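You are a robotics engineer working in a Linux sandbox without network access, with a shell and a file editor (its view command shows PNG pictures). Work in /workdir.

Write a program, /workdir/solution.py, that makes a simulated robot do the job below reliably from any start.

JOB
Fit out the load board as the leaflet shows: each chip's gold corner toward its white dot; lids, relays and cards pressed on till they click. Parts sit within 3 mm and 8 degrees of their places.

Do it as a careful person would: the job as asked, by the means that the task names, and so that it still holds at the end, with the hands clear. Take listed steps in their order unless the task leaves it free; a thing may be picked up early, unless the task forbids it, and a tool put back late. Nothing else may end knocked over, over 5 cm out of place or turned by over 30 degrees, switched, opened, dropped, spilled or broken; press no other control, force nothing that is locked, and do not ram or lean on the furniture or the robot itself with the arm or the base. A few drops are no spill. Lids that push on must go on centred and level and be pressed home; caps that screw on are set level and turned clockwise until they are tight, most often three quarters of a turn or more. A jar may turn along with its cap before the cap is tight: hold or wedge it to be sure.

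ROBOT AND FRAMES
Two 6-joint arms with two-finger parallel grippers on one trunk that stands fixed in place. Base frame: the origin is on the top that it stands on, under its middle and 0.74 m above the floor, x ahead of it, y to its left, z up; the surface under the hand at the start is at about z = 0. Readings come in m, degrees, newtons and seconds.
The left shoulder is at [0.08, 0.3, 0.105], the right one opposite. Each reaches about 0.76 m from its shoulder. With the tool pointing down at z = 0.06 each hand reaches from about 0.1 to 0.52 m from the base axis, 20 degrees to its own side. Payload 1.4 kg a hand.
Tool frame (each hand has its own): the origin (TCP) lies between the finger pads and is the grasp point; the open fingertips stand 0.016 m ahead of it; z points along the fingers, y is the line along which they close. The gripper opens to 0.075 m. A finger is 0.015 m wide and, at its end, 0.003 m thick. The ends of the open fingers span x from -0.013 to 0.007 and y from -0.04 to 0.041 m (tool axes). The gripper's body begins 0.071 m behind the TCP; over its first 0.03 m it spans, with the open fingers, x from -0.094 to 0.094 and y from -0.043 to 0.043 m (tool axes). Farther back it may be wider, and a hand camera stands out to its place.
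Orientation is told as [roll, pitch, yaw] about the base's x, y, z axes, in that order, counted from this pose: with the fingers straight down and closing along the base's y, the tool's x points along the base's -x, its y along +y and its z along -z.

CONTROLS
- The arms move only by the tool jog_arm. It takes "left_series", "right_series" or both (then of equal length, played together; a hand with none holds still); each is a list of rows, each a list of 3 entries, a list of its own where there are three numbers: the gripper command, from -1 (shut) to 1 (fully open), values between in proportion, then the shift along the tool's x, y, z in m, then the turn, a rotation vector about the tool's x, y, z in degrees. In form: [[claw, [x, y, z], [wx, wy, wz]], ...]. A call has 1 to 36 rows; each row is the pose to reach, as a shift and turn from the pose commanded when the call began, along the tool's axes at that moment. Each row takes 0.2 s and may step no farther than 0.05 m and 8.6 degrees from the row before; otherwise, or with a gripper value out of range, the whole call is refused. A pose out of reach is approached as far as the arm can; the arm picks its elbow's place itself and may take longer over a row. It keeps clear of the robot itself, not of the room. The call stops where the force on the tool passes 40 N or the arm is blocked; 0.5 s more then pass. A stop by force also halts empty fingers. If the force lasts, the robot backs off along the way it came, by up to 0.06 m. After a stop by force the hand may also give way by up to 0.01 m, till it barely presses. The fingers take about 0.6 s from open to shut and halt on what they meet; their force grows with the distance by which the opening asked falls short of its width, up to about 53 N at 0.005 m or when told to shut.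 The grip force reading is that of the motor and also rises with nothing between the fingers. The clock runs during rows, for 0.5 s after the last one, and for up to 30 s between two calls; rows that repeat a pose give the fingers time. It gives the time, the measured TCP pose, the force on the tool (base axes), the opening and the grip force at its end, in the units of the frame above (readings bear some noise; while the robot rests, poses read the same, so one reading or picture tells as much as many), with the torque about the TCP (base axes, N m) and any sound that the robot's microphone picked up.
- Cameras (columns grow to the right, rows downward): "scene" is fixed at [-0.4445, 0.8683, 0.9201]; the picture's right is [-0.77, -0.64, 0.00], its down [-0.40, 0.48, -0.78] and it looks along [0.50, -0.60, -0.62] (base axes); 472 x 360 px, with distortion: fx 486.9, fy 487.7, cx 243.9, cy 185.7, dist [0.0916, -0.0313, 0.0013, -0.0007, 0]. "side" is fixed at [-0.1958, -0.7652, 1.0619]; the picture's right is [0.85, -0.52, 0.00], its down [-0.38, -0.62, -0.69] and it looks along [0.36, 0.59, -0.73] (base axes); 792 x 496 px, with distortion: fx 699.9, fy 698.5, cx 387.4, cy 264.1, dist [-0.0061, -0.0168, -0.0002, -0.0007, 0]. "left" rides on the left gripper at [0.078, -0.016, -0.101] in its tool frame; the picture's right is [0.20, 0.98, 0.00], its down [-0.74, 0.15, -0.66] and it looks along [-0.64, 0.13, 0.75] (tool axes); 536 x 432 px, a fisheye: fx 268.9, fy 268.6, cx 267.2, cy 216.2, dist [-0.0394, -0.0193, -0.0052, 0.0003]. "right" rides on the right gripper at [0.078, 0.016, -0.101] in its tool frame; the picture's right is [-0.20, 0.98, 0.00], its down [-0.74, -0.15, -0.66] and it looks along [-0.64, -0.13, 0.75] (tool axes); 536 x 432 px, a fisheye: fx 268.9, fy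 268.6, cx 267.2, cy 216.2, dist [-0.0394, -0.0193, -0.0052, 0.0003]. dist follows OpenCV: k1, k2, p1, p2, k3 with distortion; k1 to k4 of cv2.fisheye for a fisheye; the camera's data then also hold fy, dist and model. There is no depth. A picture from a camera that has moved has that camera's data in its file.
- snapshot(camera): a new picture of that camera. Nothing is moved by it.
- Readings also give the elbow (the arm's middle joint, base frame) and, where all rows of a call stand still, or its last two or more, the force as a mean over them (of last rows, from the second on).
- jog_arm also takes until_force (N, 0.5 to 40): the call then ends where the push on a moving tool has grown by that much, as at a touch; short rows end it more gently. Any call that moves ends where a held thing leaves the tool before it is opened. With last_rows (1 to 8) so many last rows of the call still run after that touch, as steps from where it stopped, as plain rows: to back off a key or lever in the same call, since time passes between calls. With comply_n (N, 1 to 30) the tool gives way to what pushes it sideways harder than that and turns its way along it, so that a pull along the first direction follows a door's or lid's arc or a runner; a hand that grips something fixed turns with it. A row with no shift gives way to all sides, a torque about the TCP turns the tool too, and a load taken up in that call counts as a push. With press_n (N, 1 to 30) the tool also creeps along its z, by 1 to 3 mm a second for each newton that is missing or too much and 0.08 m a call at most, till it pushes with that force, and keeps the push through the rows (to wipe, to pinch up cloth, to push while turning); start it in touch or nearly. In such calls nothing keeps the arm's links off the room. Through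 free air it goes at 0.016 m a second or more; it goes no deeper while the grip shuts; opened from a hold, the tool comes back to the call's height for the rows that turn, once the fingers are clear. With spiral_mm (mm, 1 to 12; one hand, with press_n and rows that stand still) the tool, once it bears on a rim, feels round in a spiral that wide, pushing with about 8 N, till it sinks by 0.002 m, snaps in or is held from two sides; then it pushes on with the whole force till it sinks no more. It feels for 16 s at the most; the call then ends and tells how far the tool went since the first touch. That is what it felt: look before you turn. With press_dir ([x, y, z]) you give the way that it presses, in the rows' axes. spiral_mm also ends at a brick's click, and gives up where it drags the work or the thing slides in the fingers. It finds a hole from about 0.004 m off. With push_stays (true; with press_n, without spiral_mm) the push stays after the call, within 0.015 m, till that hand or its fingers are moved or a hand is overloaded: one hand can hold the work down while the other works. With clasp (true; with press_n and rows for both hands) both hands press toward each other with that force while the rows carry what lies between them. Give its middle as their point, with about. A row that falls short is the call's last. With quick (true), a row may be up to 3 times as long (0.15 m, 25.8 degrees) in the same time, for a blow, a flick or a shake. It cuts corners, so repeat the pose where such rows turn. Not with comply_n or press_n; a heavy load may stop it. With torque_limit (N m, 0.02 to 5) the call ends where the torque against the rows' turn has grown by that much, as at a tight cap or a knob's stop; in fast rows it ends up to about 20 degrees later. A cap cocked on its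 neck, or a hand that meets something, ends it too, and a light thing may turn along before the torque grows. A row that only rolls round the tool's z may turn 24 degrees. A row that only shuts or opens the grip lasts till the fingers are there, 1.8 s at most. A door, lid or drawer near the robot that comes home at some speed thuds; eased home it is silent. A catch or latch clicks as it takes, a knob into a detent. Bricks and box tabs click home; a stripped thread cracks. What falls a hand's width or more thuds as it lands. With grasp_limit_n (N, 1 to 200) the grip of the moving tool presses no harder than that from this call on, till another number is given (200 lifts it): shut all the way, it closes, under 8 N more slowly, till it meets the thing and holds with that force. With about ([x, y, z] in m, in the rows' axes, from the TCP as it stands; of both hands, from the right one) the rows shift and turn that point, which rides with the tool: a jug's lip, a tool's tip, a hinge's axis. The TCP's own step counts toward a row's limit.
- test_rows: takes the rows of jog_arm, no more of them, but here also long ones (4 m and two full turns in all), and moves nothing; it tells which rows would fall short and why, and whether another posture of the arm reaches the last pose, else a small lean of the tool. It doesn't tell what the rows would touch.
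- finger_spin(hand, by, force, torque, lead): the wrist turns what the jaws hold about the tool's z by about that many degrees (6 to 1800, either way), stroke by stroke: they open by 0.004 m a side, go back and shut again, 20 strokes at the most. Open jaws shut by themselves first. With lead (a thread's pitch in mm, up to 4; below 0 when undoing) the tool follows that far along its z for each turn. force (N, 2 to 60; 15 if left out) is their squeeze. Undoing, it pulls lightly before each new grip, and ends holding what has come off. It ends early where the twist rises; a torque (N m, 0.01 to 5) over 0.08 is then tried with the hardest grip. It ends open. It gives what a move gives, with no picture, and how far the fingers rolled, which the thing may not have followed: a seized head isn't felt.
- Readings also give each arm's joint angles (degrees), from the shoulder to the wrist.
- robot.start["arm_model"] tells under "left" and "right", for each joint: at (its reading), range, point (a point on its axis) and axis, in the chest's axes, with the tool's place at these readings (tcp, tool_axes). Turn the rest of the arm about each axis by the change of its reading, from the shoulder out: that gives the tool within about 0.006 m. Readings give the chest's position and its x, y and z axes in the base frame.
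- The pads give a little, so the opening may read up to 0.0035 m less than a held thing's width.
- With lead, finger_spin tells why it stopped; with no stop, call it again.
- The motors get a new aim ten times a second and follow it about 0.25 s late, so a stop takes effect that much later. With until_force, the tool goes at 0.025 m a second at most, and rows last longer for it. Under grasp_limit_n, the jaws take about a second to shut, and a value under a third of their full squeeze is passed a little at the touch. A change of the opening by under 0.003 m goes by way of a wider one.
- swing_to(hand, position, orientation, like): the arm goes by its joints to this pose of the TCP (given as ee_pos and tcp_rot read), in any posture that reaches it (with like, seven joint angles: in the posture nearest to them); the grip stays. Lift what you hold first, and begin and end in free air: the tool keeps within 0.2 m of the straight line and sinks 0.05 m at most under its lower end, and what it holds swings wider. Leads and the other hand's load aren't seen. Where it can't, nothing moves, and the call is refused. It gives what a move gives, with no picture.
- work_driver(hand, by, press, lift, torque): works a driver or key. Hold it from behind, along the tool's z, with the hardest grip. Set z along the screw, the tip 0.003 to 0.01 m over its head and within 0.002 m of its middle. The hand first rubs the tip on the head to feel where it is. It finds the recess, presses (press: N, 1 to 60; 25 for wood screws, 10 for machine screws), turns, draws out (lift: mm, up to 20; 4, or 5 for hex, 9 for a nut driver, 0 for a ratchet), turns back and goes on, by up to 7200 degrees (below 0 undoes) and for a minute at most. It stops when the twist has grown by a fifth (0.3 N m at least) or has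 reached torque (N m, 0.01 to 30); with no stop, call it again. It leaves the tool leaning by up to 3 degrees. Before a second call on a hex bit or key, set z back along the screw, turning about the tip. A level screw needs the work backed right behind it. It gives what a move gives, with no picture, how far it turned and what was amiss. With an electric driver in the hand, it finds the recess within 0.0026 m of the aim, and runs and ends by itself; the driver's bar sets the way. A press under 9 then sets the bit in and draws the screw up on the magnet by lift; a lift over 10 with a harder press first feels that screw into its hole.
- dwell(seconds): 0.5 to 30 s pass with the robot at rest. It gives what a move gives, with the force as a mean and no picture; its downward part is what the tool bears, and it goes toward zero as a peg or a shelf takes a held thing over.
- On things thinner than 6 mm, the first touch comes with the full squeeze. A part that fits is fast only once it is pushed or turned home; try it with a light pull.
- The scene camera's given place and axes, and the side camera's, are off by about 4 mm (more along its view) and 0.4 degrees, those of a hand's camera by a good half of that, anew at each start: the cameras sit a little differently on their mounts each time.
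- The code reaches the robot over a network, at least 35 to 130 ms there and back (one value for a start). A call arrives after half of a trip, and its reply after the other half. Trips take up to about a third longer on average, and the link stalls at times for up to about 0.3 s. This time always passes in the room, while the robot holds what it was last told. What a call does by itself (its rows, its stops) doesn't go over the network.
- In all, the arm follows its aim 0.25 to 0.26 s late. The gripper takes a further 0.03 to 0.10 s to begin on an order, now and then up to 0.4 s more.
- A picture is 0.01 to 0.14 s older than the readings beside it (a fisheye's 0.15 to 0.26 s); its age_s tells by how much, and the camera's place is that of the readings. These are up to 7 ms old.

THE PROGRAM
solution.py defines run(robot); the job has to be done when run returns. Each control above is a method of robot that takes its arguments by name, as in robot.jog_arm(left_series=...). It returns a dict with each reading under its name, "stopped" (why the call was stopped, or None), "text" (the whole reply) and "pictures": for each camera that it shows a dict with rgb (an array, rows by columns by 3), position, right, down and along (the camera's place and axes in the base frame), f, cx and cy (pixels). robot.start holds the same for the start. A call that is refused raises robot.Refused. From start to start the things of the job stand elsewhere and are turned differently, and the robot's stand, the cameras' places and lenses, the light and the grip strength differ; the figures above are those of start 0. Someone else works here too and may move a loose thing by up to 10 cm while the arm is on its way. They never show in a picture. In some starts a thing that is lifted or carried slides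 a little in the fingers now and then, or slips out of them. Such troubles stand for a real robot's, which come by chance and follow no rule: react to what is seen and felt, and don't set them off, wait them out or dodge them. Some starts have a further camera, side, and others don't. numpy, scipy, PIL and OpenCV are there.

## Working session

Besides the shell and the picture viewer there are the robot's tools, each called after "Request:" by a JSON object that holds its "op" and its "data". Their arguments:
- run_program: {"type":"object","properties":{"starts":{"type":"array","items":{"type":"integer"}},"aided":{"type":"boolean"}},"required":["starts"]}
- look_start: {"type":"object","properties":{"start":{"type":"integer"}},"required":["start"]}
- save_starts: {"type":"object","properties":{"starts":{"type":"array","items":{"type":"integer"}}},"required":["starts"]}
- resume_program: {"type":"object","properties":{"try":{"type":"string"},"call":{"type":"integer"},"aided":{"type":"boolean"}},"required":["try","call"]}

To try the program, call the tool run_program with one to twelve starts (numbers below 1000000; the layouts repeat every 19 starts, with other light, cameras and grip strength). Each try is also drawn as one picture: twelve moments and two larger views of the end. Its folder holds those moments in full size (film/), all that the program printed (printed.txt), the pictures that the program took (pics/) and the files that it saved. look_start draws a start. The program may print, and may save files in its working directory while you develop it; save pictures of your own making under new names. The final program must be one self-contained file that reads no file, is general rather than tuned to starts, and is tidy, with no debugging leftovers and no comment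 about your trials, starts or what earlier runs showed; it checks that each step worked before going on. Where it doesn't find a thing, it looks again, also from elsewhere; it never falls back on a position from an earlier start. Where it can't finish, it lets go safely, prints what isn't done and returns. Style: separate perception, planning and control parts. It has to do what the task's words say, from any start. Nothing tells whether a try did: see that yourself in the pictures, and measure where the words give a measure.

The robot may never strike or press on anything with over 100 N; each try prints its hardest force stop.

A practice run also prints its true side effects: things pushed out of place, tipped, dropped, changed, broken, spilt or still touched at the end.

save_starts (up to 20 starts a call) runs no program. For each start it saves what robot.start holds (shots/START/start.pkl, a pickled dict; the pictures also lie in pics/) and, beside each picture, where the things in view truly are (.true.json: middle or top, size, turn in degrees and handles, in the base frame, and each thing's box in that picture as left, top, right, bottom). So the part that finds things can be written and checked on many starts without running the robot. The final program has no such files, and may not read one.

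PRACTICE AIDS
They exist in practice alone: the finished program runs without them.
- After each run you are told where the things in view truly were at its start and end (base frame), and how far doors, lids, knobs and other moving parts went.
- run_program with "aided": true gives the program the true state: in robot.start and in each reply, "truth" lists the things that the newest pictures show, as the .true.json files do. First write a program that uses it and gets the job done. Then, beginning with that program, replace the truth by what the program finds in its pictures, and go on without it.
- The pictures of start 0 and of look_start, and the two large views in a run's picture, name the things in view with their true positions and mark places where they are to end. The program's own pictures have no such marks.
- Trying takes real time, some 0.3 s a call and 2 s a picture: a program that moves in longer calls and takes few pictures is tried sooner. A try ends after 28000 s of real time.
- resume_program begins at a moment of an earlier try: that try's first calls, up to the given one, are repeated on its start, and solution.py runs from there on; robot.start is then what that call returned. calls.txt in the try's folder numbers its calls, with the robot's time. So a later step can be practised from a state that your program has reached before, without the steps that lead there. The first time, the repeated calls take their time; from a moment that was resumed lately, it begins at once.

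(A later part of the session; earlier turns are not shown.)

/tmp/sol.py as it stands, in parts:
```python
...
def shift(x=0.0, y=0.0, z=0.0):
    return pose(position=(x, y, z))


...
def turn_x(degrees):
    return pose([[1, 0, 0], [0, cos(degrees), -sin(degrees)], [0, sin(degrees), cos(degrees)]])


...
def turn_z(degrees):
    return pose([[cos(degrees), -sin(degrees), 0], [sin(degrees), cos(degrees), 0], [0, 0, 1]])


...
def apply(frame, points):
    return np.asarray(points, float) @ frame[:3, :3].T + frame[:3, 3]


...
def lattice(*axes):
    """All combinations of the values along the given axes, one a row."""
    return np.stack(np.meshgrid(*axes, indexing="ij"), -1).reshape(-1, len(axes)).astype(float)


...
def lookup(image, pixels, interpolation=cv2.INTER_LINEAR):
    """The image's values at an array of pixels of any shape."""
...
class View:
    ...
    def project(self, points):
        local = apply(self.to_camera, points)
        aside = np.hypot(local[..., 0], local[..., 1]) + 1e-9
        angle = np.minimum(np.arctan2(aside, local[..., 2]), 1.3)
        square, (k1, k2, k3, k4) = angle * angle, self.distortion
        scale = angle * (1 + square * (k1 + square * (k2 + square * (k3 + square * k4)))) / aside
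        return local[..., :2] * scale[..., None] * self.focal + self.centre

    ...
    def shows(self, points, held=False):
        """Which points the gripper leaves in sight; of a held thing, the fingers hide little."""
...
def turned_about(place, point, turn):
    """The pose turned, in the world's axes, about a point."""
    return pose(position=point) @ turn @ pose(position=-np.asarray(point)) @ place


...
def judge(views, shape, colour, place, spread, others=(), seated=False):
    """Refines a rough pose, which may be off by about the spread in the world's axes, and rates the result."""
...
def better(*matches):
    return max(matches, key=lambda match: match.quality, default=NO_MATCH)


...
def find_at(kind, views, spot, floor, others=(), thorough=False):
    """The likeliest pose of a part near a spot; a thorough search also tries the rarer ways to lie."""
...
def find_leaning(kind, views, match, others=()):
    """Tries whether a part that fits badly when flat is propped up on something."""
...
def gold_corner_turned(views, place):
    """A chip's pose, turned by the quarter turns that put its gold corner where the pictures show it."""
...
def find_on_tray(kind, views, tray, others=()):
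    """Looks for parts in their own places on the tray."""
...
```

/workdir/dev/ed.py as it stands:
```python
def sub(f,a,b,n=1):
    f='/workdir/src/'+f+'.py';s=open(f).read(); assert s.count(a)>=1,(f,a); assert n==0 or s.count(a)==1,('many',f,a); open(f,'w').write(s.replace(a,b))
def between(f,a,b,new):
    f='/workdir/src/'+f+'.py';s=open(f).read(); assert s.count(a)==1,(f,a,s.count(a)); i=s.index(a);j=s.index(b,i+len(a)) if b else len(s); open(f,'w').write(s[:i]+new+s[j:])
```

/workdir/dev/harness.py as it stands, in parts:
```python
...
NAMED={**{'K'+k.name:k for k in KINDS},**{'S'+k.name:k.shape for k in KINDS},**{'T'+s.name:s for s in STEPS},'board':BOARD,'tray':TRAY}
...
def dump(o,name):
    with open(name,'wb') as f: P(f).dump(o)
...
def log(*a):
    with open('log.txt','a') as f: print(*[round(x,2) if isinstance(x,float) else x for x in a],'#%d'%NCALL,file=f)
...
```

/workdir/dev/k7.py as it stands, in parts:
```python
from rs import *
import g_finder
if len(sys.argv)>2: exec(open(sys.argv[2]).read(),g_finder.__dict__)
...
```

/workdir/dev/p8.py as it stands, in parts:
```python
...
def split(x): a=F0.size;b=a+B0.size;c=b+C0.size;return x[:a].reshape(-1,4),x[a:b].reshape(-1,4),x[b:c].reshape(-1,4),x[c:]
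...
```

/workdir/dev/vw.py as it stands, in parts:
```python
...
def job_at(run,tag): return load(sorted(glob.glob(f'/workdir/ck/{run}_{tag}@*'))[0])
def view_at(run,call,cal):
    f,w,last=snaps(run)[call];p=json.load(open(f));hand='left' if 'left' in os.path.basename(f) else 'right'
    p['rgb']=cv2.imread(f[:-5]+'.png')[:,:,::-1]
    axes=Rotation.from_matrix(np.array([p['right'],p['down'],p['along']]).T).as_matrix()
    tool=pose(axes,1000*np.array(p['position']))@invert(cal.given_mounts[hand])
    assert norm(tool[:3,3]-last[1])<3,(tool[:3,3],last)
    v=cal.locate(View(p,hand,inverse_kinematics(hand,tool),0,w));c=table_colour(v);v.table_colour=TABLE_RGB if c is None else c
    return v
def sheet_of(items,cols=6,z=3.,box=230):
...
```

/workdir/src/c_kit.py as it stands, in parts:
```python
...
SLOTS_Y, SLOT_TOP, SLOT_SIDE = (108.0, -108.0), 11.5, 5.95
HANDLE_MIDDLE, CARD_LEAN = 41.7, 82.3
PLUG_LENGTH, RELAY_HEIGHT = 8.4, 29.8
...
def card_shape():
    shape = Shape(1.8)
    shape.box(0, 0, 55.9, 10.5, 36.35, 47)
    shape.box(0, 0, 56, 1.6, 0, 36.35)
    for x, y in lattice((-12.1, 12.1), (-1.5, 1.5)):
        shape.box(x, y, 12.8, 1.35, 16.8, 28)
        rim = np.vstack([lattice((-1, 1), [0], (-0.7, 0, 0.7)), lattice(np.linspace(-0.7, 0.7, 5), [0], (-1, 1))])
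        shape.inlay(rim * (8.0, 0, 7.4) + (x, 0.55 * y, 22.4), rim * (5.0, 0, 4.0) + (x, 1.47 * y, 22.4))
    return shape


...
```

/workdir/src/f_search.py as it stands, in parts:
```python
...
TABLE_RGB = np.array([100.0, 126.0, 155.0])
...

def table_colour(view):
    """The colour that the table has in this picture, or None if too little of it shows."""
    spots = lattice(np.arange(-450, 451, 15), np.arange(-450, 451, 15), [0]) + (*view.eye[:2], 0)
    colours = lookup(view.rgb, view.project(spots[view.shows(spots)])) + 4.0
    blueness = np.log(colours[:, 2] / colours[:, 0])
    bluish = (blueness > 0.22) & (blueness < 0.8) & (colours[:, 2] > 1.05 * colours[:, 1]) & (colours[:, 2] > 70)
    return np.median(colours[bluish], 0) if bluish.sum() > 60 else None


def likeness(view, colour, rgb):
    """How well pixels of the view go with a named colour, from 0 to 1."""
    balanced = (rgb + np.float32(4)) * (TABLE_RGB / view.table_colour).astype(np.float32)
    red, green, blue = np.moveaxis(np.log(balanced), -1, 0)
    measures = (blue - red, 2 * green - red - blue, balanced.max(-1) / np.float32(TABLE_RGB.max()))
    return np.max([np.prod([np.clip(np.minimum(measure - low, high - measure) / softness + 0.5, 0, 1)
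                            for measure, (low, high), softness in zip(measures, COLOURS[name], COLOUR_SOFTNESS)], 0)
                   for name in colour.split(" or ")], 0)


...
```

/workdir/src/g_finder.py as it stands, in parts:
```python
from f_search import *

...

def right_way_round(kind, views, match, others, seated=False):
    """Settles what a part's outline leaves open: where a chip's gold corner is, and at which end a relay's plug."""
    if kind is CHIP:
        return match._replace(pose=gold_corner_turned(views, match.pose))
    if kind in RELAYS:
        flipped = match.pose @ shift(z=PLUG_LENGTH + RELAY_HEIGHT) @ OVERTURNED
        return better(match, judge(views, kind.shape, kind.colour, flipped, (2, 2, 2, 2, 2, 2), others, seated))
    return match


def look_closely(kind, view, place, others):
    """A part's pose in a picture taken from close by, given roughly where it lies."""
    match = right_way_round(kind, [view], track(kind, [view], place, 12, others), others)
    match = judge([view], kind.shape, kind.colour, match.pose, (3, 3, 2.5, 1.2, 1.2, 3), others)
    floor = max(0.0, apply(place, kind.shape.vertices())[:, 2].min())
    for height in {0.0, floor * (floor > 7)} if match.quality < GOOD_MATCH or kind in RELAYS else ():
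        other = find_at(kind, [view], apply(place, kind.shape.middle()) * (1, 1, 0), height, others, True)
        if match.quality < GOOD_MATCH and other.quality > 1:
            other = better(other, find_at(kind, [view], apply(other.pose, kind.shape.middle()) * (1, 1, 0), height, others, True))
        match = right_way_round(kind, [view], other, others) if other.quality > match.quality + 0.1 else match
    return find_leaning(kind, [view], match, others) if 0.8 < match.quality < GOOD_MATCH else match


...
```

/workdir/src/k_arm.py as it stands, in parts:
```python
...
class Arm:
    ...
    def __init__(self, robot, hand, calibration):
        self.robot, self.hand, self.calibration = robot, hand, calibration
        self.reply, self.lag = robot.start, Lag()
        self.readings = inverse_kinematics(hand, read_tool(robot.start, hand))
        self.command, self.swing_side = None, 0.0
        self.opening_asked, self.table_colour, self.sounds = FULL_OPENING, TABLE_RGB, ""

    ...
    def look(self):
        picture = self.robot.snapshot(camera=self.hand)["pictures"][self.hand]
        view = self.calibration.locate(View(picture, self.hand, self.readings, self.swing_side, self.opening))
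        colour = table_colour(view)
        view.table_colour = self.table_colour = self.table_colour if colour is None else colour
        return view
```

```bash
cd /workdir/dev; cp -r ../src bak/src7; cat > /tmp/e.py <<'E'
from ed import *
between('f_search','def table_colour(view):','def likeness','''def table_colour(view, last):
    """The table's colour, which is the bluest common one in a picture; the last one seen if too little of it shows."""
    spots = lattice(np.arange(-450, 451, 15), np.arange(-450, 451, 15), [0]) + (*view.eye[:2], 0)
    colours = lookup(view.rgb, view.project(spots[view.shows(spots)])) + 4.0
    red, green, blue = np.log(colours).T
    middle, span = (0.35, 0.4) if last is None else (np.log(last[2] / last[0]), 0.15)
    table = (abs(blue - red - middle) < span) & (abs(2 * green - red - blue - 0.07) < 0.15) & (colours[:, 2] > 70)
    if table.any():
        table &= blue - red > np.percentile((blue - red)[table], 90) - 0.14
    return np.median(colours[table], 0) if table.sum() > 60 else last


''')
sub('k_arm','FULL_OPENING, TABLE_RGB, ""','FULL_OPENING, None, ""')
sub('k_arm','''        colour = table_colour(view)
        view.table_colour = self.table_colour = self.table_colour if colour is None else colour
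''','''        self.table_colour = table_colour(view, self.table_colour)
        view.table_colour = TABLE_RGB if self.table_colour is None else self.table_colour
''')
E
cat ed.py; PYTHONPATH=.:$PYTHONPATH python /tmp/e.py; sed -i 's/c=table_colour(v);/c=table_colour(v,None);/' vw.py; sed -n 27,42p ../src/f_search.py; grep -n "red card in J1 at" ../runs/038_start109/log.txt
```

```text
def sub(f,a,b,n=1):
    f='/workdir/src/'+f+'.py';s=open(f).read(); assert s.count(a)>=1,(f,a); assert n==0 or s.count(a)==1,('many',f,a); open(f,'w').write(s.replace(a,b))
def between(f,a,b,new):
    f='/workdir/src/'+f+'.py';s=open(f).read(); assert s.count(a)==1,(f,a,s.count(a)); i=s.index(a);j=s.index(b,i+len(a)) if b else len(s); open(f,'w').write(s[:i]+new+s[j:])


def table_colour(view, last):
    """The table's colour, which is the bluest common one in a picture; the last one seen if too little of it shows."""
    spots = lattice(np.arange(-450, 451, 15), np.arange(-450, 451, 15), [0]) + (*view.eye[:2], 0)
    colours = lookup(view.rgb, view.project(spots[view.shows(spots)])) + 4.0
    red, green, blue = np.log(colours).T
    middle, span = (0.35, 0.4) if last is None else (np.log(last[2] / last[0]), 0.15)
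    table = (abs(blue - red - middle) < span) & (abs(2 * green - red - blue - 0.07) < 0.15) & (colours[:, 2] > 70)
    if table.any():
        table &= blue - red > np.percentile((blue - red)[table], 90) - 0.14
    return np.median(colours[table], 0) if table.sum() > 60 else last


def likeness(view, colour, rgb):
    """How well pixels of the view go with a named colour, from 0 to 1."""
334:red card in J1 at [196. 208.  12.] left 4.8 ('final', 8, 82, 56, 72) #382
```

```bash
cd /workdir; awk '/red card in J1 at/{f=1} f' runs/038_start109/log.txt | head -70 | cut -c1-200; ls runs/038_start109 | grep -i red; cat dev/sh.py
```

```text
red card in J1 at [196. 208.  12.] left 4.8 ('final', 8, 82, 56, 72) #382
 inspect 1.92 [-1.76 -0.84 -1.35 -0.39  0.55  0.18] #385
 down [ 0.04 -0.21 -1.02 -0.07 -0.41 -0.02] #388
 closed 54.8 [-0.99 -0.02 -2.28 -0.1  -0.91  0.02] #389
  wall 0.0 [  0.   113.95   0.  ] #390
  held 1.61 0 [-2.7   0.23 -1.89 -0.07 -2.9   0.21] #392
  board fit 0.86 169 #392
  board [-1.07  1.03  0.39 -0.36 -0.14  0.13] #392
  loosened [0.38 8.27 4.2 ] 55.6 5.6 #394
  swung [-0.63  1.3   2.15] 55.7 5.2 #395
  held 1.63 0 [  3.1   -0.04   3.99   0.45 -10.52  -0.97] #399
  tilt 10.51 [-0.28  1.07 51.68] true [([288, 499, 63], 92.0, 173)] #399
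  held 1.72 0 [ 0.42 -0.04 -0.61  0.31  0.5  -0.3 ] #401
  board fit 0.87 414 #401
  board [-0.33 -1.73  1.03 -0.04 -0.05 -0.04] #401
  now [-1.51  0.54 11.01] 0.35 #402
  now [-0.02 -0.29 11.99] 0.39 #403
  held 1.62 0 [-0.93 -0.1   1.15  0.19 -0.04 -0.04] #404
  board fit 0.83 386 #404
  board [ 0.03 -0.74 -0.3   0.17 -0.04 -0.26] #404
  now [-1.05  0.25 10.91] 0.27 #405
  now [ 0.33 -1.39 12.22] 0.35 #406
  now [ 1.02  0.99 11.45] 0.11 #407
  now [-0.7   1.15 12.18] 0.15 #408
  in [0.15 1.09 2.93] 10.0 [-0.3, 0.5, 1.4] #409
  home [0.74 1.49 2.22] [0.6, 1.6, 4.4] #410
   press [281.34 481.02  80.58] [-0.1, 1.6, 6.7] False #411
   press [281.13 481.08  79.92] [0.8, 3.0, 12.6] False #412
   press [281.13 481.09  79.42] [-1.1, 1.8, 14.7] False #413
   press [281.23 481.08  78.83] [-2.1, -0.1, 16.6] False #414
   press [281.23 481.37  78.21] [-0.1, 1.7, 22.8] False #415
   press [281.14 481.51  77.8 ] [-0.6, 0.0, 25.4] False #416
   press [280.76 481.22  76.34] [-1.6, -0.6, 27.4] False #417
  spiral [ 0.91 -0.43  2.71] [0.5, 0.5, 0.3] #420
  home [ 1.19 -0.39  1.84] [0.6, 3.2, 4.9] #421
   press [281.4  479.39  80.42] [0.0, 0.9, 8.2] False #422
   press [281.24 479.53  79.89] [1.3, 2.7, 13.2] False #423
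   press [281.43 479.22  79.29] [-1.8, 0.4, 14.0] False #424
   press [281.42 479.42  78.79] [-2.5, -0.3, 17.6] False #425
   press [281.16 479.54  78.28] [-0.1, 0.8, 22.0] False #426
   press [281.09 479.79  77.77] [-1.7, -0.6, 24.7] False #427
   press [280.81 479.59  76.58] [-1.6, 0.1, 27.9] False #428
  held 1.66 0 [-0.73 -0.05  0.87  0.1   0.16 -0.  ] #431
  board fit 0.84 408 #431
  board [0.15 0.35 0.05 0.13 0.14 0.02] #431
  now [-0.19  1.1  12.25] 0.2 #432
  now [ 0.51 -0.98 11.08] 0.11 #433
  now [-1.97 -0.43 11.72] 0.43 #434
  now [-0.09 -0.53 12.89] 0.1 #435
  held 1.6 0 [-0.74 -0.03  0.93  0.04 -0.02 -0.01] #436
  board fit 0.78 399 #436
  board [-0.14  0.12  0.07 -0.16 -0.09  0.12] #436
  in [-0.05  0.86  1.55] 10.0 [-0.1, 0.0, 1.1] #437
  home [0.87 0.53 0.16] [-0.2, 0.5, 2.2] #438
   press [281.05 479.42  80.61] [-0.7, 0.9, 6.3] False #439
   press [281.2  479.58  79.91] [-1.5, -1.0, 9.3] False #440
   press [280.98 480.39  79.39] [-0.4, 0.4, 13.3] False #441
   press [281.16 480.43  78.87] [-1.0, 0.9, 16.9] False #442
   press [281.34 480.33  78.38] [-0.7, -1.4, 20.6] False #443
   press [280.9  481.06  77.85] [-0.9, -0.4, 24.7] False #444
  spiral [ 1.78 -1.62  0.73] [1.5, 0.0, 0.8] #447
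  home [ 1.05 -1.05  0.35] [-1.6, -2.3, 0.5] #448
   press [281.34 478.47  80.64] [-3.0, -3.8, 3.8] False #449
   press [281.45 479.16  79.83] [-1.2, -2.1, 7.1] False #450
   press [281.56 479.35  79.33] [-0.1, -0.7, 11.4] False #451
   press [281.44 479.57  79.02] [-0.7, -2.4, 14.6] False #452
   press [281.39 480.04  78.53] [-2.3, -3.2, 18.5] False #453
   press [281.56 480.27  78.01] [-1.0, -1.4, 22.4] False #454
  released [ 2.05 -1.27  0.2 ] False #458
 top press ('left', np.float64(0.0)) #458
s061_inspect_red_card.jpg
s064_seat_red_card.jpg
s065_seat_red_card.jpg
s066_seat_red_card.jpg
s067_seat_red_card.jpg
s068_done_red_card.jpg
import sys,glob,cv2;sys.path[:0]=['/workdir/dev']
from viz import sheet
# usage: sh.py run pattern [cols] [scale] [from] [to]
a=sys.argv;fs=sorted(sum([glob.glob(f'/workdir/runs/{a[1]}*/s*{p}*.jpg') for p in a[2].split(',')],[]));sc=float(a[4]) if len(a)>4 else .8
fs=fs[int(a[5]) if len(a)>5 else 0:int(a[6]) if len(a)>6 else None][:24]
sheet([cv2.resize(cv2.imread(f),None,fx=sc,fy=sc,interpolation=cv2.INTER_AREA) for f in fs],int(a[3]) if len(a)>3 else 3,'sv');print(len(fs))
```

```bash
cd /workdir; python dev/sh.py 038_start109 red_card,swivel 3 1.0 0 9; grep -n '"red plug\|red plug' runs/038_start109/*.txt | head -3 | cut -c1-300
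```

```text
9
```

View /workdir/v/sv.png

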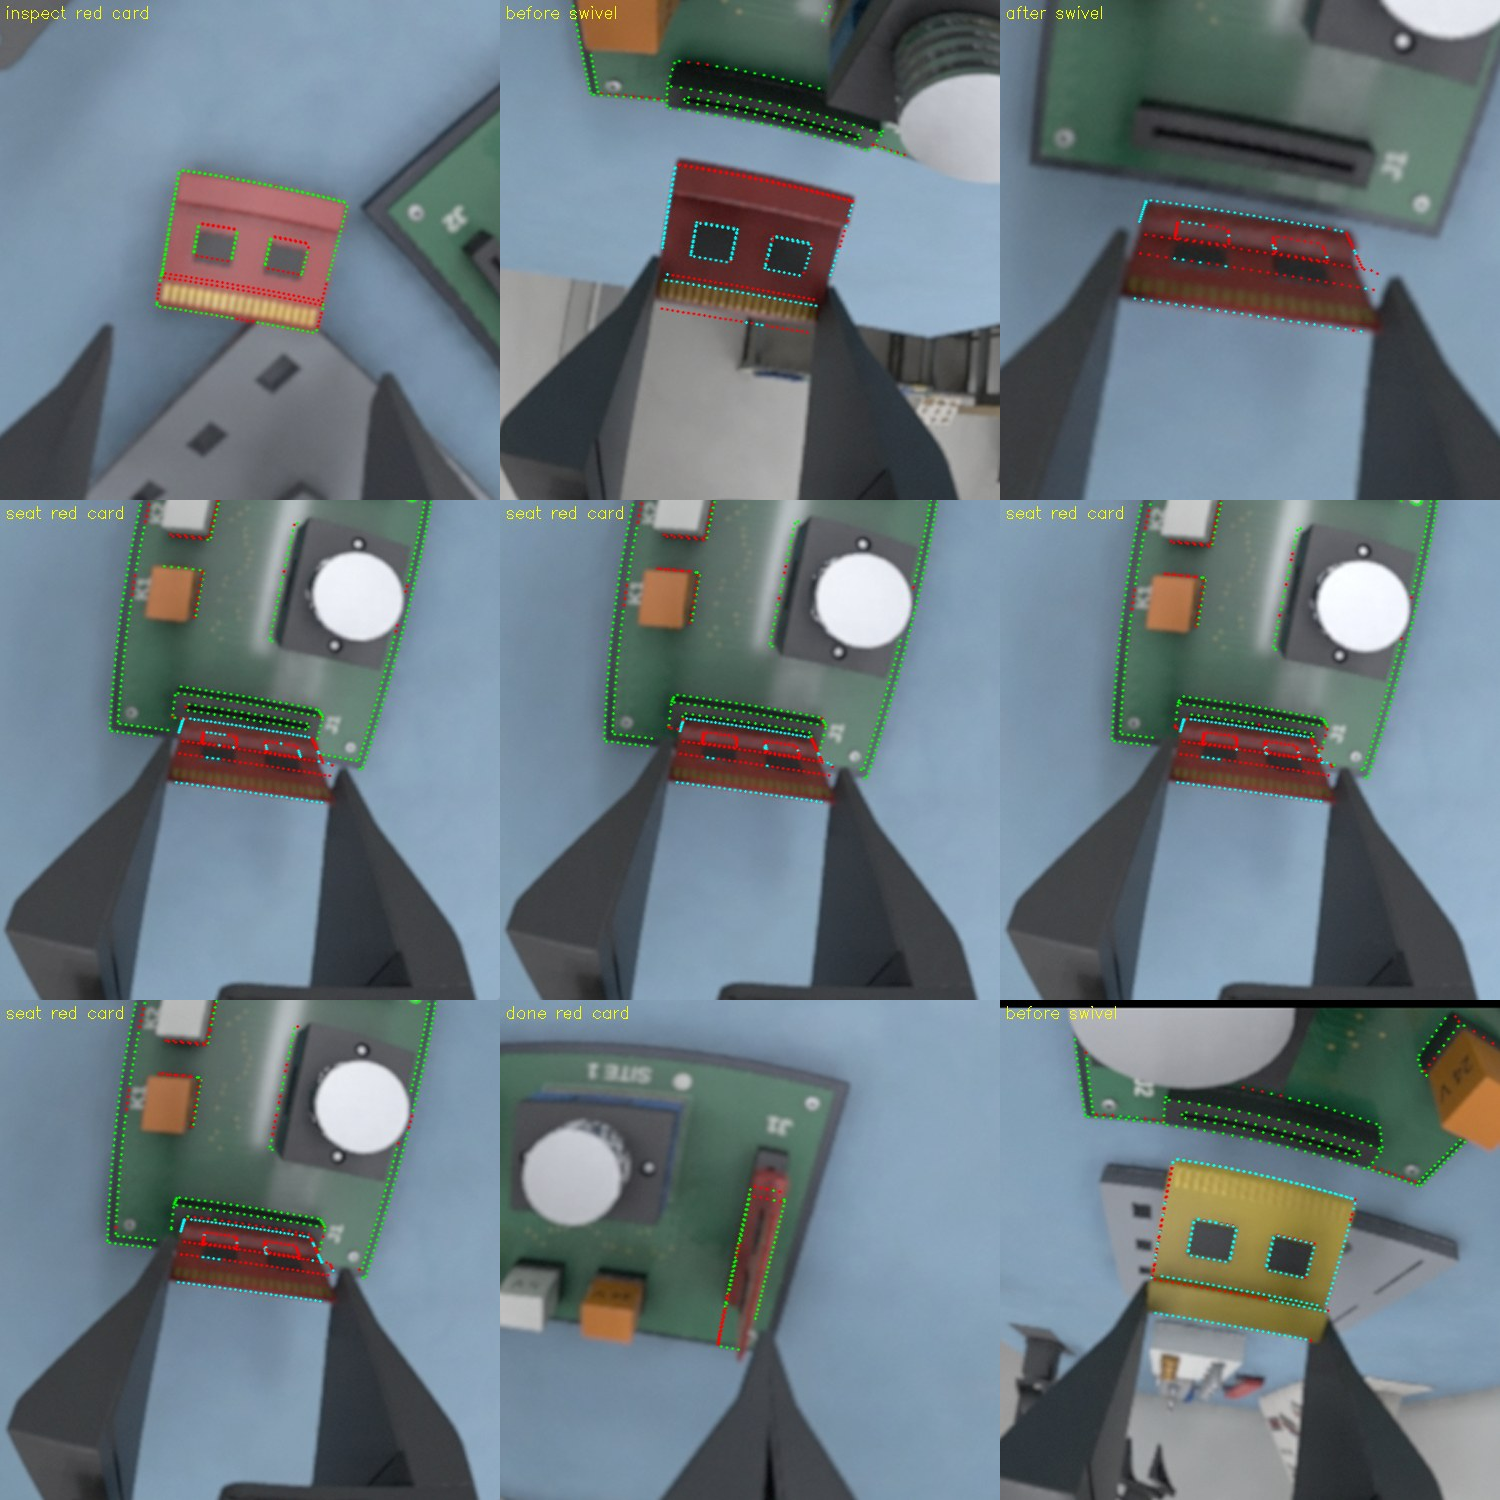

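```bash
cd /workdir/dev; cat > /tmp/e.py <<'E'
from ed import *
between('g_finder','def right_way_round','def look_closely','''def end_for_end(kind, place):
    """The poses in which a relay or card has about the same outline, but its plug at the other end."""
    if kind in RELAYS:
        return [place @ shift(z=PLUG_LENGTH + RELAY_HEIGHT) @ OVERTURNED]
    places = [place @ shift(z=CARD_HEIGHT) @ OVERTURNED @ turn_x(lean) for lean in (0, -7, 7)]
    return places + [turned_about(place, apply(place, kind.shape.middle()), turn_z(180))] * (abs(place[2, 2]) < 0.5)


def right_way_round(kind, views, match, others, seated=False):
    """Settles what a part's outline leaves open: where a chip's gold corner is, and at which end a plug."""
    if kind is CHIP:
        return match._replace(pose=gold_corner_turned(views, match.pose))
    return better(match, *[judge(views, kind.shape, kind.colour, place, (2, 2, 2, 2, 2, 2), others, seated)
                           for place in (end_for_end(kind, match.pose) if kind in RELAYS + CARDS else ())])


''')
sub('c_kit','HANDLE_MIDDLE, CARD_LEAN = 41.7, 82.3','CARD_HEIGHT, HANDLE_MIDDLE, CARD_LEAN = 47.0, 41.7, 82.3')
sub('c_kit','shape.box(0, 0, 55.9, 10.5, 36.35, 47)','shape.box(0, 0, 55.9, 10.5, 36.35, CARD_HEIGHT)')
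E
PYTHONPATH=.:$PYTHONPATH python /tmp/e.py
cat > c9.py <<'E'
from vw import *
import re
items=[]
for d in sorted(glob.glob('/workdir/runs/03[3458]_start*')):
    run=os.path.basename(d);L=open(d+'/log.txt').read().split('\n')
    try: cell=job_at(run,'survey').cell
    except Exception: continue
    for a,b in zip(L,L[1:]):
        m=re.match(r'(\w+ card) in J\d at \[(.*?)\]',a)
        if m and b.startswith(' inspect'):
            kind=NAMED['K'+m[1]];mid=np.array(m[2].split(),float);call=int(b.split('#')[1])
            try: v=view_at(run,call,cell.calibration)
            except Exception as e: continue
            others=[(BOARD,cell.board)]+[(TRAY,cell.tray)]*(cell.tray is not None)
            if mid[2]>22: 
                mt=better(*find_on_tray(kind,[v],cell.tray,others))
                if mt.quality<1.5: continue
            else:
                mt=find_at(kind,[v],mid*(1,1,0),0,others,True)
                if mt.pose is None: continue
                mt=find_leaning(kind,[v],mt,others)
            fl=[judge([v],kind.shape,kind.colour,p,(2,2,2,2,2,2),others) for p in end_for_end(kind,mt.pose)]
            print(run,call,kind.name,mid,'log',b.split()[1],'now %.2f'%mt.quality,'flip',[round(float(f.quality),2) for f in fl],flush=True)
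            best=better(mt,*fl)
            if better(*fl).quality>mt.quality-.25: items.append((run[4:]+' %d %.2f'%(call,best.quality),v,kind.shape,best.pose))
pickle.dump(len(items),open('/tmp/n.pkl','wb'))
sheet_of(items[:24],z=2.,box=260)
E
time python c9.py
```

```text
Traceback (most recent call last):
  File "/workdir/dev/c9.py", line 22, in <module>
    fl=[judge([v],kind.shape,kind.colour,p,(2,2,2,2,2,2),others) for p in end_for_end(kind,mt.pose)]
                                                                          ~~~~~~~~~~~^^^^^^^^^^^^^^
  File "/workdir/src/g_finder.py", line 229, in end_for_end
    return places + [turned_about(place, apply(place, kind.shape.middle()), turn_z(180))] * (abs(place[2, 2]) < 0.5)
                    ~~~~~~~~~~~~~~~~~~~~~~~~~~~~~~~~~~~~~~~~~~~~~~~~~~~~~~~~~~~~~~~~~~~~~~^~~~~~~~~~~~~~~~~~~~~~~~~~
TypeError: can't multiply sequence by non-int of type 'numpy.bool'

real	0m1.911s
user	0m1.778s
sys	0m0.120s
```

```bash
cd /workdir; awk '/orange relay in K4 at/{f=1} f' runs/038_start99/log.txt | head -60 | cut -c1-200
```

```text
orange relay in K4 at [181.  39.  11.] left 0.3 ('stage [247. 556.  10.]', 0, 0, 16, 32) #354
 inspect 2.61 [-0.75  1.52  1.24  0.85  0.93  0.65] #357
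 down [ 0.19  0.99  0.47 -0.16  0.11  0.06] #360
 closed 15.0 [ 0.19  0.97  0.47 -0.16  0.11  0.02] #361
  held 1.96 0 [-0.23 -0.18  1.27  0.01  1.06  0.02] #364
 set down [-0.16  1.84  0.5   0.01  0.24  0.17] [-0.5   0.16  1.84] #366
orange relay in K4 at [231. 556.  10.] left 4.9 ('final', 45, 45, 16, 32) #369
 inspect 2.4 [ 0.2   0.81 -2.1   1.36 -0.58  0.21] #372
 down [ 0.76 -1.9   0.49  0.19  0.1  -0.31] #375
 closed 15.1 [ 0.79 -2.01  0.46  0.16  0.1  -0.33] #376
  held 1.8 0 [ 0.31 -0.04 -0.97 -0.04  5.99  0.05] #379
  board fit 0.8 606 #379
  board [-2.44  0.85  0.07  0.01  0.29  0.12] #379
  now [-0.98  1.28  9.85] 0.53 #380
  now [0.64 0.65 9.94] 0.19 #381
  now [-0.23  0.43  9.57] 0.06 #382
  held 1.95 0 [-0.36  0.03  2.44 -0.01  8.9   0.02] #383
  board fit 0.8 457 #383
  board [ 0.49 -0.27  0.71 -0.02 -0.12 -0.12] #383
  now [-1.07  0.29  8.46] 0.53 #384
  now [ 1.92 -0.26  9.54] 0.34 #385
  now [-0.76  0.26  7.99] 0.44 #386
  held 1.93 0 [ 0.05 -0.04 -0.09  0.   -0.08 -0.03] #387
  board fit 0.81 452 #387
  board [-0.1  -0.11 -0.13  0.02 -0.04  0.05] #387
  now [-0.72 -0.15  9.83] 0.47 #388
  now [-1.19  0.75  9.12] 0.48 #389
  now [-1.38  0.48 10.38] 0.4 #390
  now [ 0.14 -0.12 10.43] 0.21 #391
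  in [0.02 0.6  3.3 ] 8.0 [1.1, -1.0, 4.3] #392
  home [-0.22  1.62  2.89] [-2.1, 0.7, 3.5] #393
   press [318.18 320.42  51.2 ] [-0.8, 1.4, 7.0] False #394
   press [318.27 320.59  50.2 ] [-2.1, -0.3, 9.8] False #395
   press [317.85 320.9   49.3 ] [-1.5, 1.3, 14.4] False #396
   press [317.82 321.06  48.52] [-0.6, 1.4, 19.6] False #397
   press [318.07 321.05  44.37] [-1.0, 1.1, 20.3] False #398
  spiral [ 0.4   7.63 -1.11] [0.0, -1.3, 0.4] #401
  home [-0.11  5.28 -1.05] [1.7, -1.1, -2.4] #402
  pushed [ 0.07  4.3  -2.28] [-1.0, 1.3, 1.3] #403
  pushed [ 0.48  3.04 -3.06] [-0.1, 0.5, 5.2] #404
  released [-0.11  5.86 -1.35] True #407
  board fit 0.82 452 #408
 SEAT orange relay in K4 1.65 [ -0.17   3.27  39.95 179.77   1.75   1.09] #408
 TRUTH [10. -3.  2.] -90.0 11 [0.015, 0.048] #408
CK 13 call 408 t 725.6 cpu 105 #408
red card in J1 at [424.  -9.   3.] left 1.1 ('stage [400. 281.   1.]', 8, 8, 56, 72) #408
 inspect 2.53 [-0.04 -0.93  0.7  -1.   -0.02 -0.66] #411
 down [-0.99 -0.08  1.88  0.11 -0.22 -0.06] #414
 closed 54.8 [-1.05 -0.24  2.18  0.13 -0.22 -0.15] #415
  held 2.39 0 [-1.05  0.06 -1.02 -0.04  0.25 -0.15] #418
 set down [ 0.62  0.31  1.19 -0.05 -0.17  0.12] [-0.62  1.14  0.47] #420
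red card in J1 at [399. 305.   4.] left 1.7 ('final', 0, 82, 56, 72) #423
 inspect 2.64 [-0.01  0.97 -0.54  0.71 -0.34  0.27] #426
 down [-0.33  1.    1.28 -0.1   0.03  0.16] #429
 closed 54.8 [-0.97 -1.16  1.11  0.09 -0.09  0.09] #430
  wall 0.0 [  0.   113.95   0.  ] #431
  held 2.22 0 [-0.55  0.15 -0.18  0.16  0.49 -0.34] #433
  board fit 0.93 184 #433
  board [-0.36  0.28 -0.2  -0.11  0.04  0.05] #433
  loosened [-1.56  6.92  1.87] 55.8 6.8 #435
```

```bash
cd /workdir/dev; cat > /tmp/e.py <<'E'
from ed import *
sub('g_finder','''    return places + [turned_about(place, apply(place, kind.shape.middle()), turn_z(180))] * (abs(place[2, 2]) < 0.5)
''','''    if abs(place[2, 2]) < 0.5:
        places.append(turned_about(place, apply(place, kind.shape.middle()), turn_z(180)))
    return places
''')
E
PYTHONPATH=.:$PYTHONPATH python /tmp/e.py; time python c9.py
```

```text
033_start46 413 red card [ 462. -494.    6.] log 2.65 now 2.65 flip [1.83, 0.62, 1.85, 1.55]
033_start46 448 yellow card [ 366. -507.    5.] log 2.53 now 2.53 flip [0.5, 0.87, 1.54, 1.55]
033_start46 463 yellow card [ 400. -139.    4.] log 2.64 now 2.63 flip [1.29, -0.33, 1.11, 1.83]
033_start49 691 red card [ 142. -182.    5.] log 2.66 now 2.64 flip [1.69, 0.3, 1.62, 1.72]
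033_start49 707 red card [172. -31.   4.] log 2.06 now 2.20 flip [1.01, -0.96, 0.99, 1.01]
033_start49 746 red card [194. -20.   5.] log 2.61 now 2.61 flip [1.08, 0.25, 1.55, 2.03]
033_start49 751 red card [197. -10.   5.] log 2.47 now 2.46 flip [1.43, 0.03, 1.61, 1.5]
033_start49 765 red card [178.  18.   5.] log 2.56 now 2.55 flip [1.44, -0.37, 1.61, 1.53]
033_start49 780 red card [303. 150.   4.] log 2.57 now 2.59 flip [1.55, 0.21, 1.58, 1.82]
033_start49 813 yellow card [427. -76.   5.] log 2.5 now 2.52 flip [-0.15, -0.21, 1.53, 1.64]
033_start49 828 yellow card [183. 124.   4.] log 2.63 now 2.60 flip [1.47, -0.11, 1.7, 1.93]
033_start50 443 red card [149.   3.   7.] log 2.51 now 2.50 flip [-0.27, -0.32, 1.63, 1.47]
033_start50 457 red card [363. 185.   4.] log 2.68 now 2.68 flip [1.47, 0.27, 1.73, 1.7]
033_start50 492 yellow card [  72. -135.    6.] log 2.56 now 2.56 flip [-0.78, -2.1, 1.42, 1.35]
033_start50 506 yellow card [  91. -104.    3.] log 2.62 now 2.63 flip [1.93, 0.88, 1.8, 1.57]
033_start51 669 red card [ 467. -373.    4.] log 2.31 now 2.30 flip [0.96, 0.11, 1.2, 1.42]
033_start51 705 red card [400. -41.   4.] log 2.24 now 2.24 flip [0.84, -0.63, 1.12, 1.29]
033_start51 708 red card [401. -28.   5.] log 2.26 now 2.22 flip [0.64, -0.65, 1.22, 1.31]
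033_start51 733 red card [399. -42.   4.] log 2.18 now 2.17 flip [1.21, 0.09, 1.12, 1.28]
033_start51 736 red card [400. -27.   5.] log 2.24 now 2.22 flip [0.66, -0.36, 1.26, 1.33]
033_start51 764 red card [399. -43.   4.] log 2.62 now 2.62 flip [1.8, 0.43, 1.9, 1.46]
033_start51 767 red card [400. -31.   6.] log 2.59 now 2.59 flip [1.38, 0.41, 1.67, 1.99]
033_start51 782 red card [160.   4.   4.] log 2.41 now 2.42 flip [1.23, 0.06, 1.67, 1.71]
033_start51 816 yellow card [ 292. -473.    6.] log 2.46 now 2.45 flip [1.01, -0.4, 2.01, 1.7]
033_start53 376 red card [  34. -165.    6.] log 2.66 now 2.65 flip [1.94, 0.75, 1.73, 1.67]
033_start53 394 red card [171. 100.   4.] log 2.56 now 2.56 flip [1.82, 0.57, 1.96, 1.65]
033_start53 429 yellow card [113. -25.   6.] log 2.59 now 2.60 flip [1.9, 0.53, 2.01, 1.7]
033_start55 423 red card [199.  15.   6.] log 2.52 now 2.53 flip [1.63, 0.26, 1.79, 1.61]
033_start55 456 yellow card [518.  57.   3.] log 2.36 now 2.35 flip [0.61, 1.23, 1.29, 1.48]
033_start56 451 red card [ 478. -390.    6.] log 2.51 now 2.50 flip [0.51, -0.8, 1.43, 1.55]
033_start56 468 red card [148. -45.   4.] log 2.45 now 2.48 flip [1.38, 0.11, 1.72, 1.69]
033_start56 499 yellow card [ 271. -388.   15.] log 2.52 now 1.49 flip [1.1, 1.02, 1.25]
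033_start56 514 yellow card [ 148. -141.    4.] log 2.63 now 2.63 flip [1.59, 0.23, 1.18, 1.84]
034_start58 394 red card [ 355. -411.    4.] log 2.62 now 2.62 flip [1.79, 0.81, 2.0, 1.66]
034_start58 413 red card [159.  52.   4.] log 2.48 now 2.49 flip [1.12, -0.08, 1.71, 1.73]
034_start58 452 yellow card [ 151. -113.    6.] log 2.61 now 2.60 flip [1.79, 0.5, 1.81, 1.96]
034_start60 384 red card [ 479. -103.    4.] log 2.65 now 2.64 flip [1.78, 0.46, 1.75, 1.47]
034_start60 402 red card [148.  54.   4.] log 2.54 now 2.54 flip [1.57, 0.36, 1.75, 1.59]
034_start60 436 yellow card [ 490. -234.    5.] log 2.51 now 2.50 flip [0.2, 0.86, 1.43, 1.47]
034_start60 454 yellow card [149.  55.   4.] log 2.55 now 2.55 flip [1.81, 0.4, 2.0, 1.63]
034_start64 404 red card [99.  7.  4.] log 2.51 now 2.52 flip [1.42, 0.16, 1.7, 1.74]
034_start64 436 yellow card [400. -57.  12.] log 2.45 now 2.46 flip [1.59, 1.66, 1.45, 1.44]
034_start64 452 yellow card [147. 149.   4.] log 2.57 now 2.58 flip [1.56, 0.05, 1.35, 1.92]
034_start68 606 red card [ 141. -181.    5.] log 2.67 now 2.67 flip [1.88, 0.57, 1.67, 1.65]
034_start68 624 red card [172. -19.   4.] log 2.59 now 2.61 flip [1.83, 0.61, 1.64, 1.56]
034_start68 657 yellow card [427. -75.   5.] log 2.49 now 2.49 flip [-0.14, -0.29, 1.46, 1.57]
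034_start68 671 yellow card [172. -92.   4.] log 2.54 now 2.54 flip [1.35, 0.02, 1.76, 1.82]
034_start70 555 red card [ 466. -373.    4.] log 2.28 now 2.27 flip [0.15, -0.29, 1.17, 1.37]
034_start70 624 yellow card [ 292. -473.    5.] log 2.52 now 2.53 flip [1.36, -0.43, 1.41, 1.84]
034_start73 373 red card [395.  89.  28.] log 2.11 now 2.19 flip [1.69, 1.67, 1.67]
034_start73 399 yellow card [383. 480.   6.] log 2.45 now 2.45 flip [0.37, 0.67, 1.41, 1.46]
034_start73 414 yellow card [400. 388.   4.] log 2.63 now 2.62 flip [1.86, 0.65, 1.84, 1.78]
035_start76 472 red card [ 147. -291.    6.] log 2.45 now 2.45 flip [-0.55, -1.81, 1.58, 1.28]
035_start76 487 red card [ 148. -198.    3.] log 2.32 now 2.33 flip [1.41, 0.1, 1.33, 1.4]
035_start76 490 red card [ 141. -203.    7.] log 2.36 now 2.38 flip [0.86, -0.03, 1.36, 1.41]
035_start78 379 red card [ 544. -484.    5.] log 2.6 now 2.58 flip [1.02, -1.14, 1.63, 1.63]
035_start78 394 red card [ 450. -485.    4.] log 2.65 now 2.65 flip [1.94, 0.48, 1.9, 1.48]
035_start78 397 red card [ 460. -482.    5.] log 2.54 now 2.54 flip [0.98, -0.71, 1.52, 1.53]
035_start78 413 red card [ 159. -128.    4.] log 2.59 now 2.58 flip [1.72, 0.46, 1.95, 1.58]
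035_start78 449 yellow card [423. -20.   4.] log 2.68 now 2.67 flip [1.75, 0.76, 1.82, 1.5]Traceback (most recent call last):
  File "/workdir/dev/c9.py", line 5, in <module>
    run=os.path.basename(d);L=open(d+'/log.txt').read().split('\n')
                              ~~~~^^^^^^^^^^^^^^
FileNotFoundError: [Errno 2] No such file or directory: '/workdir/runs/035_start80/log.txt'

real	0m53.091s
user	0m52.414s
sys	0m0.264s
```

```bash
cd /workdir; ls runs/038_start99/ | grep orange | tail -9; sed -n 391,408p runs/038_start99/trace.txt | cut -c1-330; python dev/sh.py 038_start99 orange 3 1.0 -6
```

```text
s055_seat_orange_relay.jpg
s056_done_orange_relay.jpg
s057_inspect_orange_relay.jpg
s058_stage_orange_relay.jpg
s059_inspect_orange_relay.jpg
s060_seat_orange_relay.jpg
s061_seat_orange_relay.jpg
s062_seat_orange_relay.jpg
s063_done_orange_relay.jpg
391 692.4 jog l 3  [21.5, 10.9, 0.0, 118.5, 60.8, 116.2, -62.3] P [324, 313, 56] F [0.7, 0.0, -0.7] M [-0.06, 0.05, -0.02] w 15.0
392 694.0 jog l 5  [21.6, 11.3, 0.0, 119.9, 58.7, 116.6, -62.3] P [323, 313, 49] F [1.1, -1.0, 4.3] M [-0.05, 0.11, -0.02] w 15.0
393 695.2 jog l 3  [21.4, 11.5, 0.0, 120.0, 58.6, 116.9, -62.0] P [323, 315, 48] F [-2.1, 0.7, 3.5] M [-0.09, -0.06, 0.0] w 15.0
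394 696.5 jog l 3  [21.4, 11.9, 0.0, 119.9, 58.5, 116.8, -61.7] P [323, 315, 47] F [-0.8, 1.4, 7.0] M [-0.08, 0.01, 0.03] w 15.0
395 697.7 jog l 3  [21.3, 11.9, 0.0, 120.0, 58.2, 116.8, -61.6] P [323, 315, 46] F [-2.1, -0.3, 9.8] M [0.01, 0.01, 0.03] w 15.0
396 699.0 jog l 3  [21.3, 11.8, 0.0, 120.4, 57.9, 116.8, -61.5] P [323, 315, 45] F [-1.5, 1.3, 14.4] M [-0.08, -0.04, 0.04] w 15.0
397 700.2 jog l 3  [21.4, 11.9, 0.0, 120.4, 57.7, 116.8, -61.4] P [323, 314, 44] F [-0.6, 1.4, 19.6] M [-0.13, 0.07, -0.02] w 15.0
398 701.4 jog l 3  [21.2, 12.6, 0.0, 120.7, 56.9, 116.8, -61.3] P [323, 315, 40] F [-1.0, 1.1, 20.3] M [0.14, 0.09, 0.03] w 15.0
399 702.7 jog l 3  [21.4, 12.4, 0.0, 120.7, 57.5, 117.9, -61.2] P [323, 317, 44] F [0.3, 1.4, 3.3] M [0.06, 0.1, -0.05] w 15.0
400 717.2 jog l 2 {'press_n': 5, 'spiral_mm': 4.0, 'press_dir': [-0.528762477385084, -0.012711051482201016, 0.8486746559664695]} [24.6, 13.7, 0.0, 122.8, 55.9, 123.7, -58.1] P [321, 316, 43] F [0.6, 0.2, 0.8] M [0.12, 0.05, 0.01] w 15.0 the left tool went since the first touch: [-0.0011, -0.0027, -0.0008] heard: snap stopped in 
401 718.0 swi l 0  [24.6, 13.7, 0.0, 122.8, 55.9, 123.7, -58.1] P [321, 316, 43] F [0.0, -1.3, 0.4] M [0.06, 0.01, 0.03] w 15.0
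402 719.3 jog l 3  [21.3, 12.5, 0.0, 120.5, 57.8, 118.0, -62.3] P [323, 318, 44] F [1.7, -1.1, -2.4] M [0.15, 0.01, 0.03] w 15.0
403 720.5 jog l 3  [21.1, 12.4, 0.0, 120.5, 57.6, 117.3, -62.5] P [324, 317, 43] F [-1.0, 1.3, 1.3] M [0.18, -0.11, -0.03] w 15.0
404 721.7 jog l 3  [21.0, 12.5, 0.0, 120.4, 57.5, 116.9, -62.5] P [324, 316, 42] F [-0.1, 0.5, 5.2] M [0.24, -0.06, 0.01] w 15.0
405 722.8 jog l 2  [20.8, 12.4, 0.0, 120.4, 57.9, 117.4, -62.6] P [324, 319, 44] F [-0.5, -0.1, 1.0] M [0.11, 0.04, 0.05] w 15.0
406 724.2 jog l 2  [20.9, 12.5, 0.0, 120.4, 57.9, 117.1, -62.6] P [323, 318, 43] F [-2.1, -0.2, 0.7] M [0.04, -0.01, 0.01] w 22.0
407 725.6 jog l 4  [20.6, 9.1, 0.0, 116.3, 64.9, 117.2, -63.0] P [323, 320, 75] F [0.3, -0.4, -1.5] M [-0.01, -0.03, 0.05] w 22.0
408 snap 
6
```

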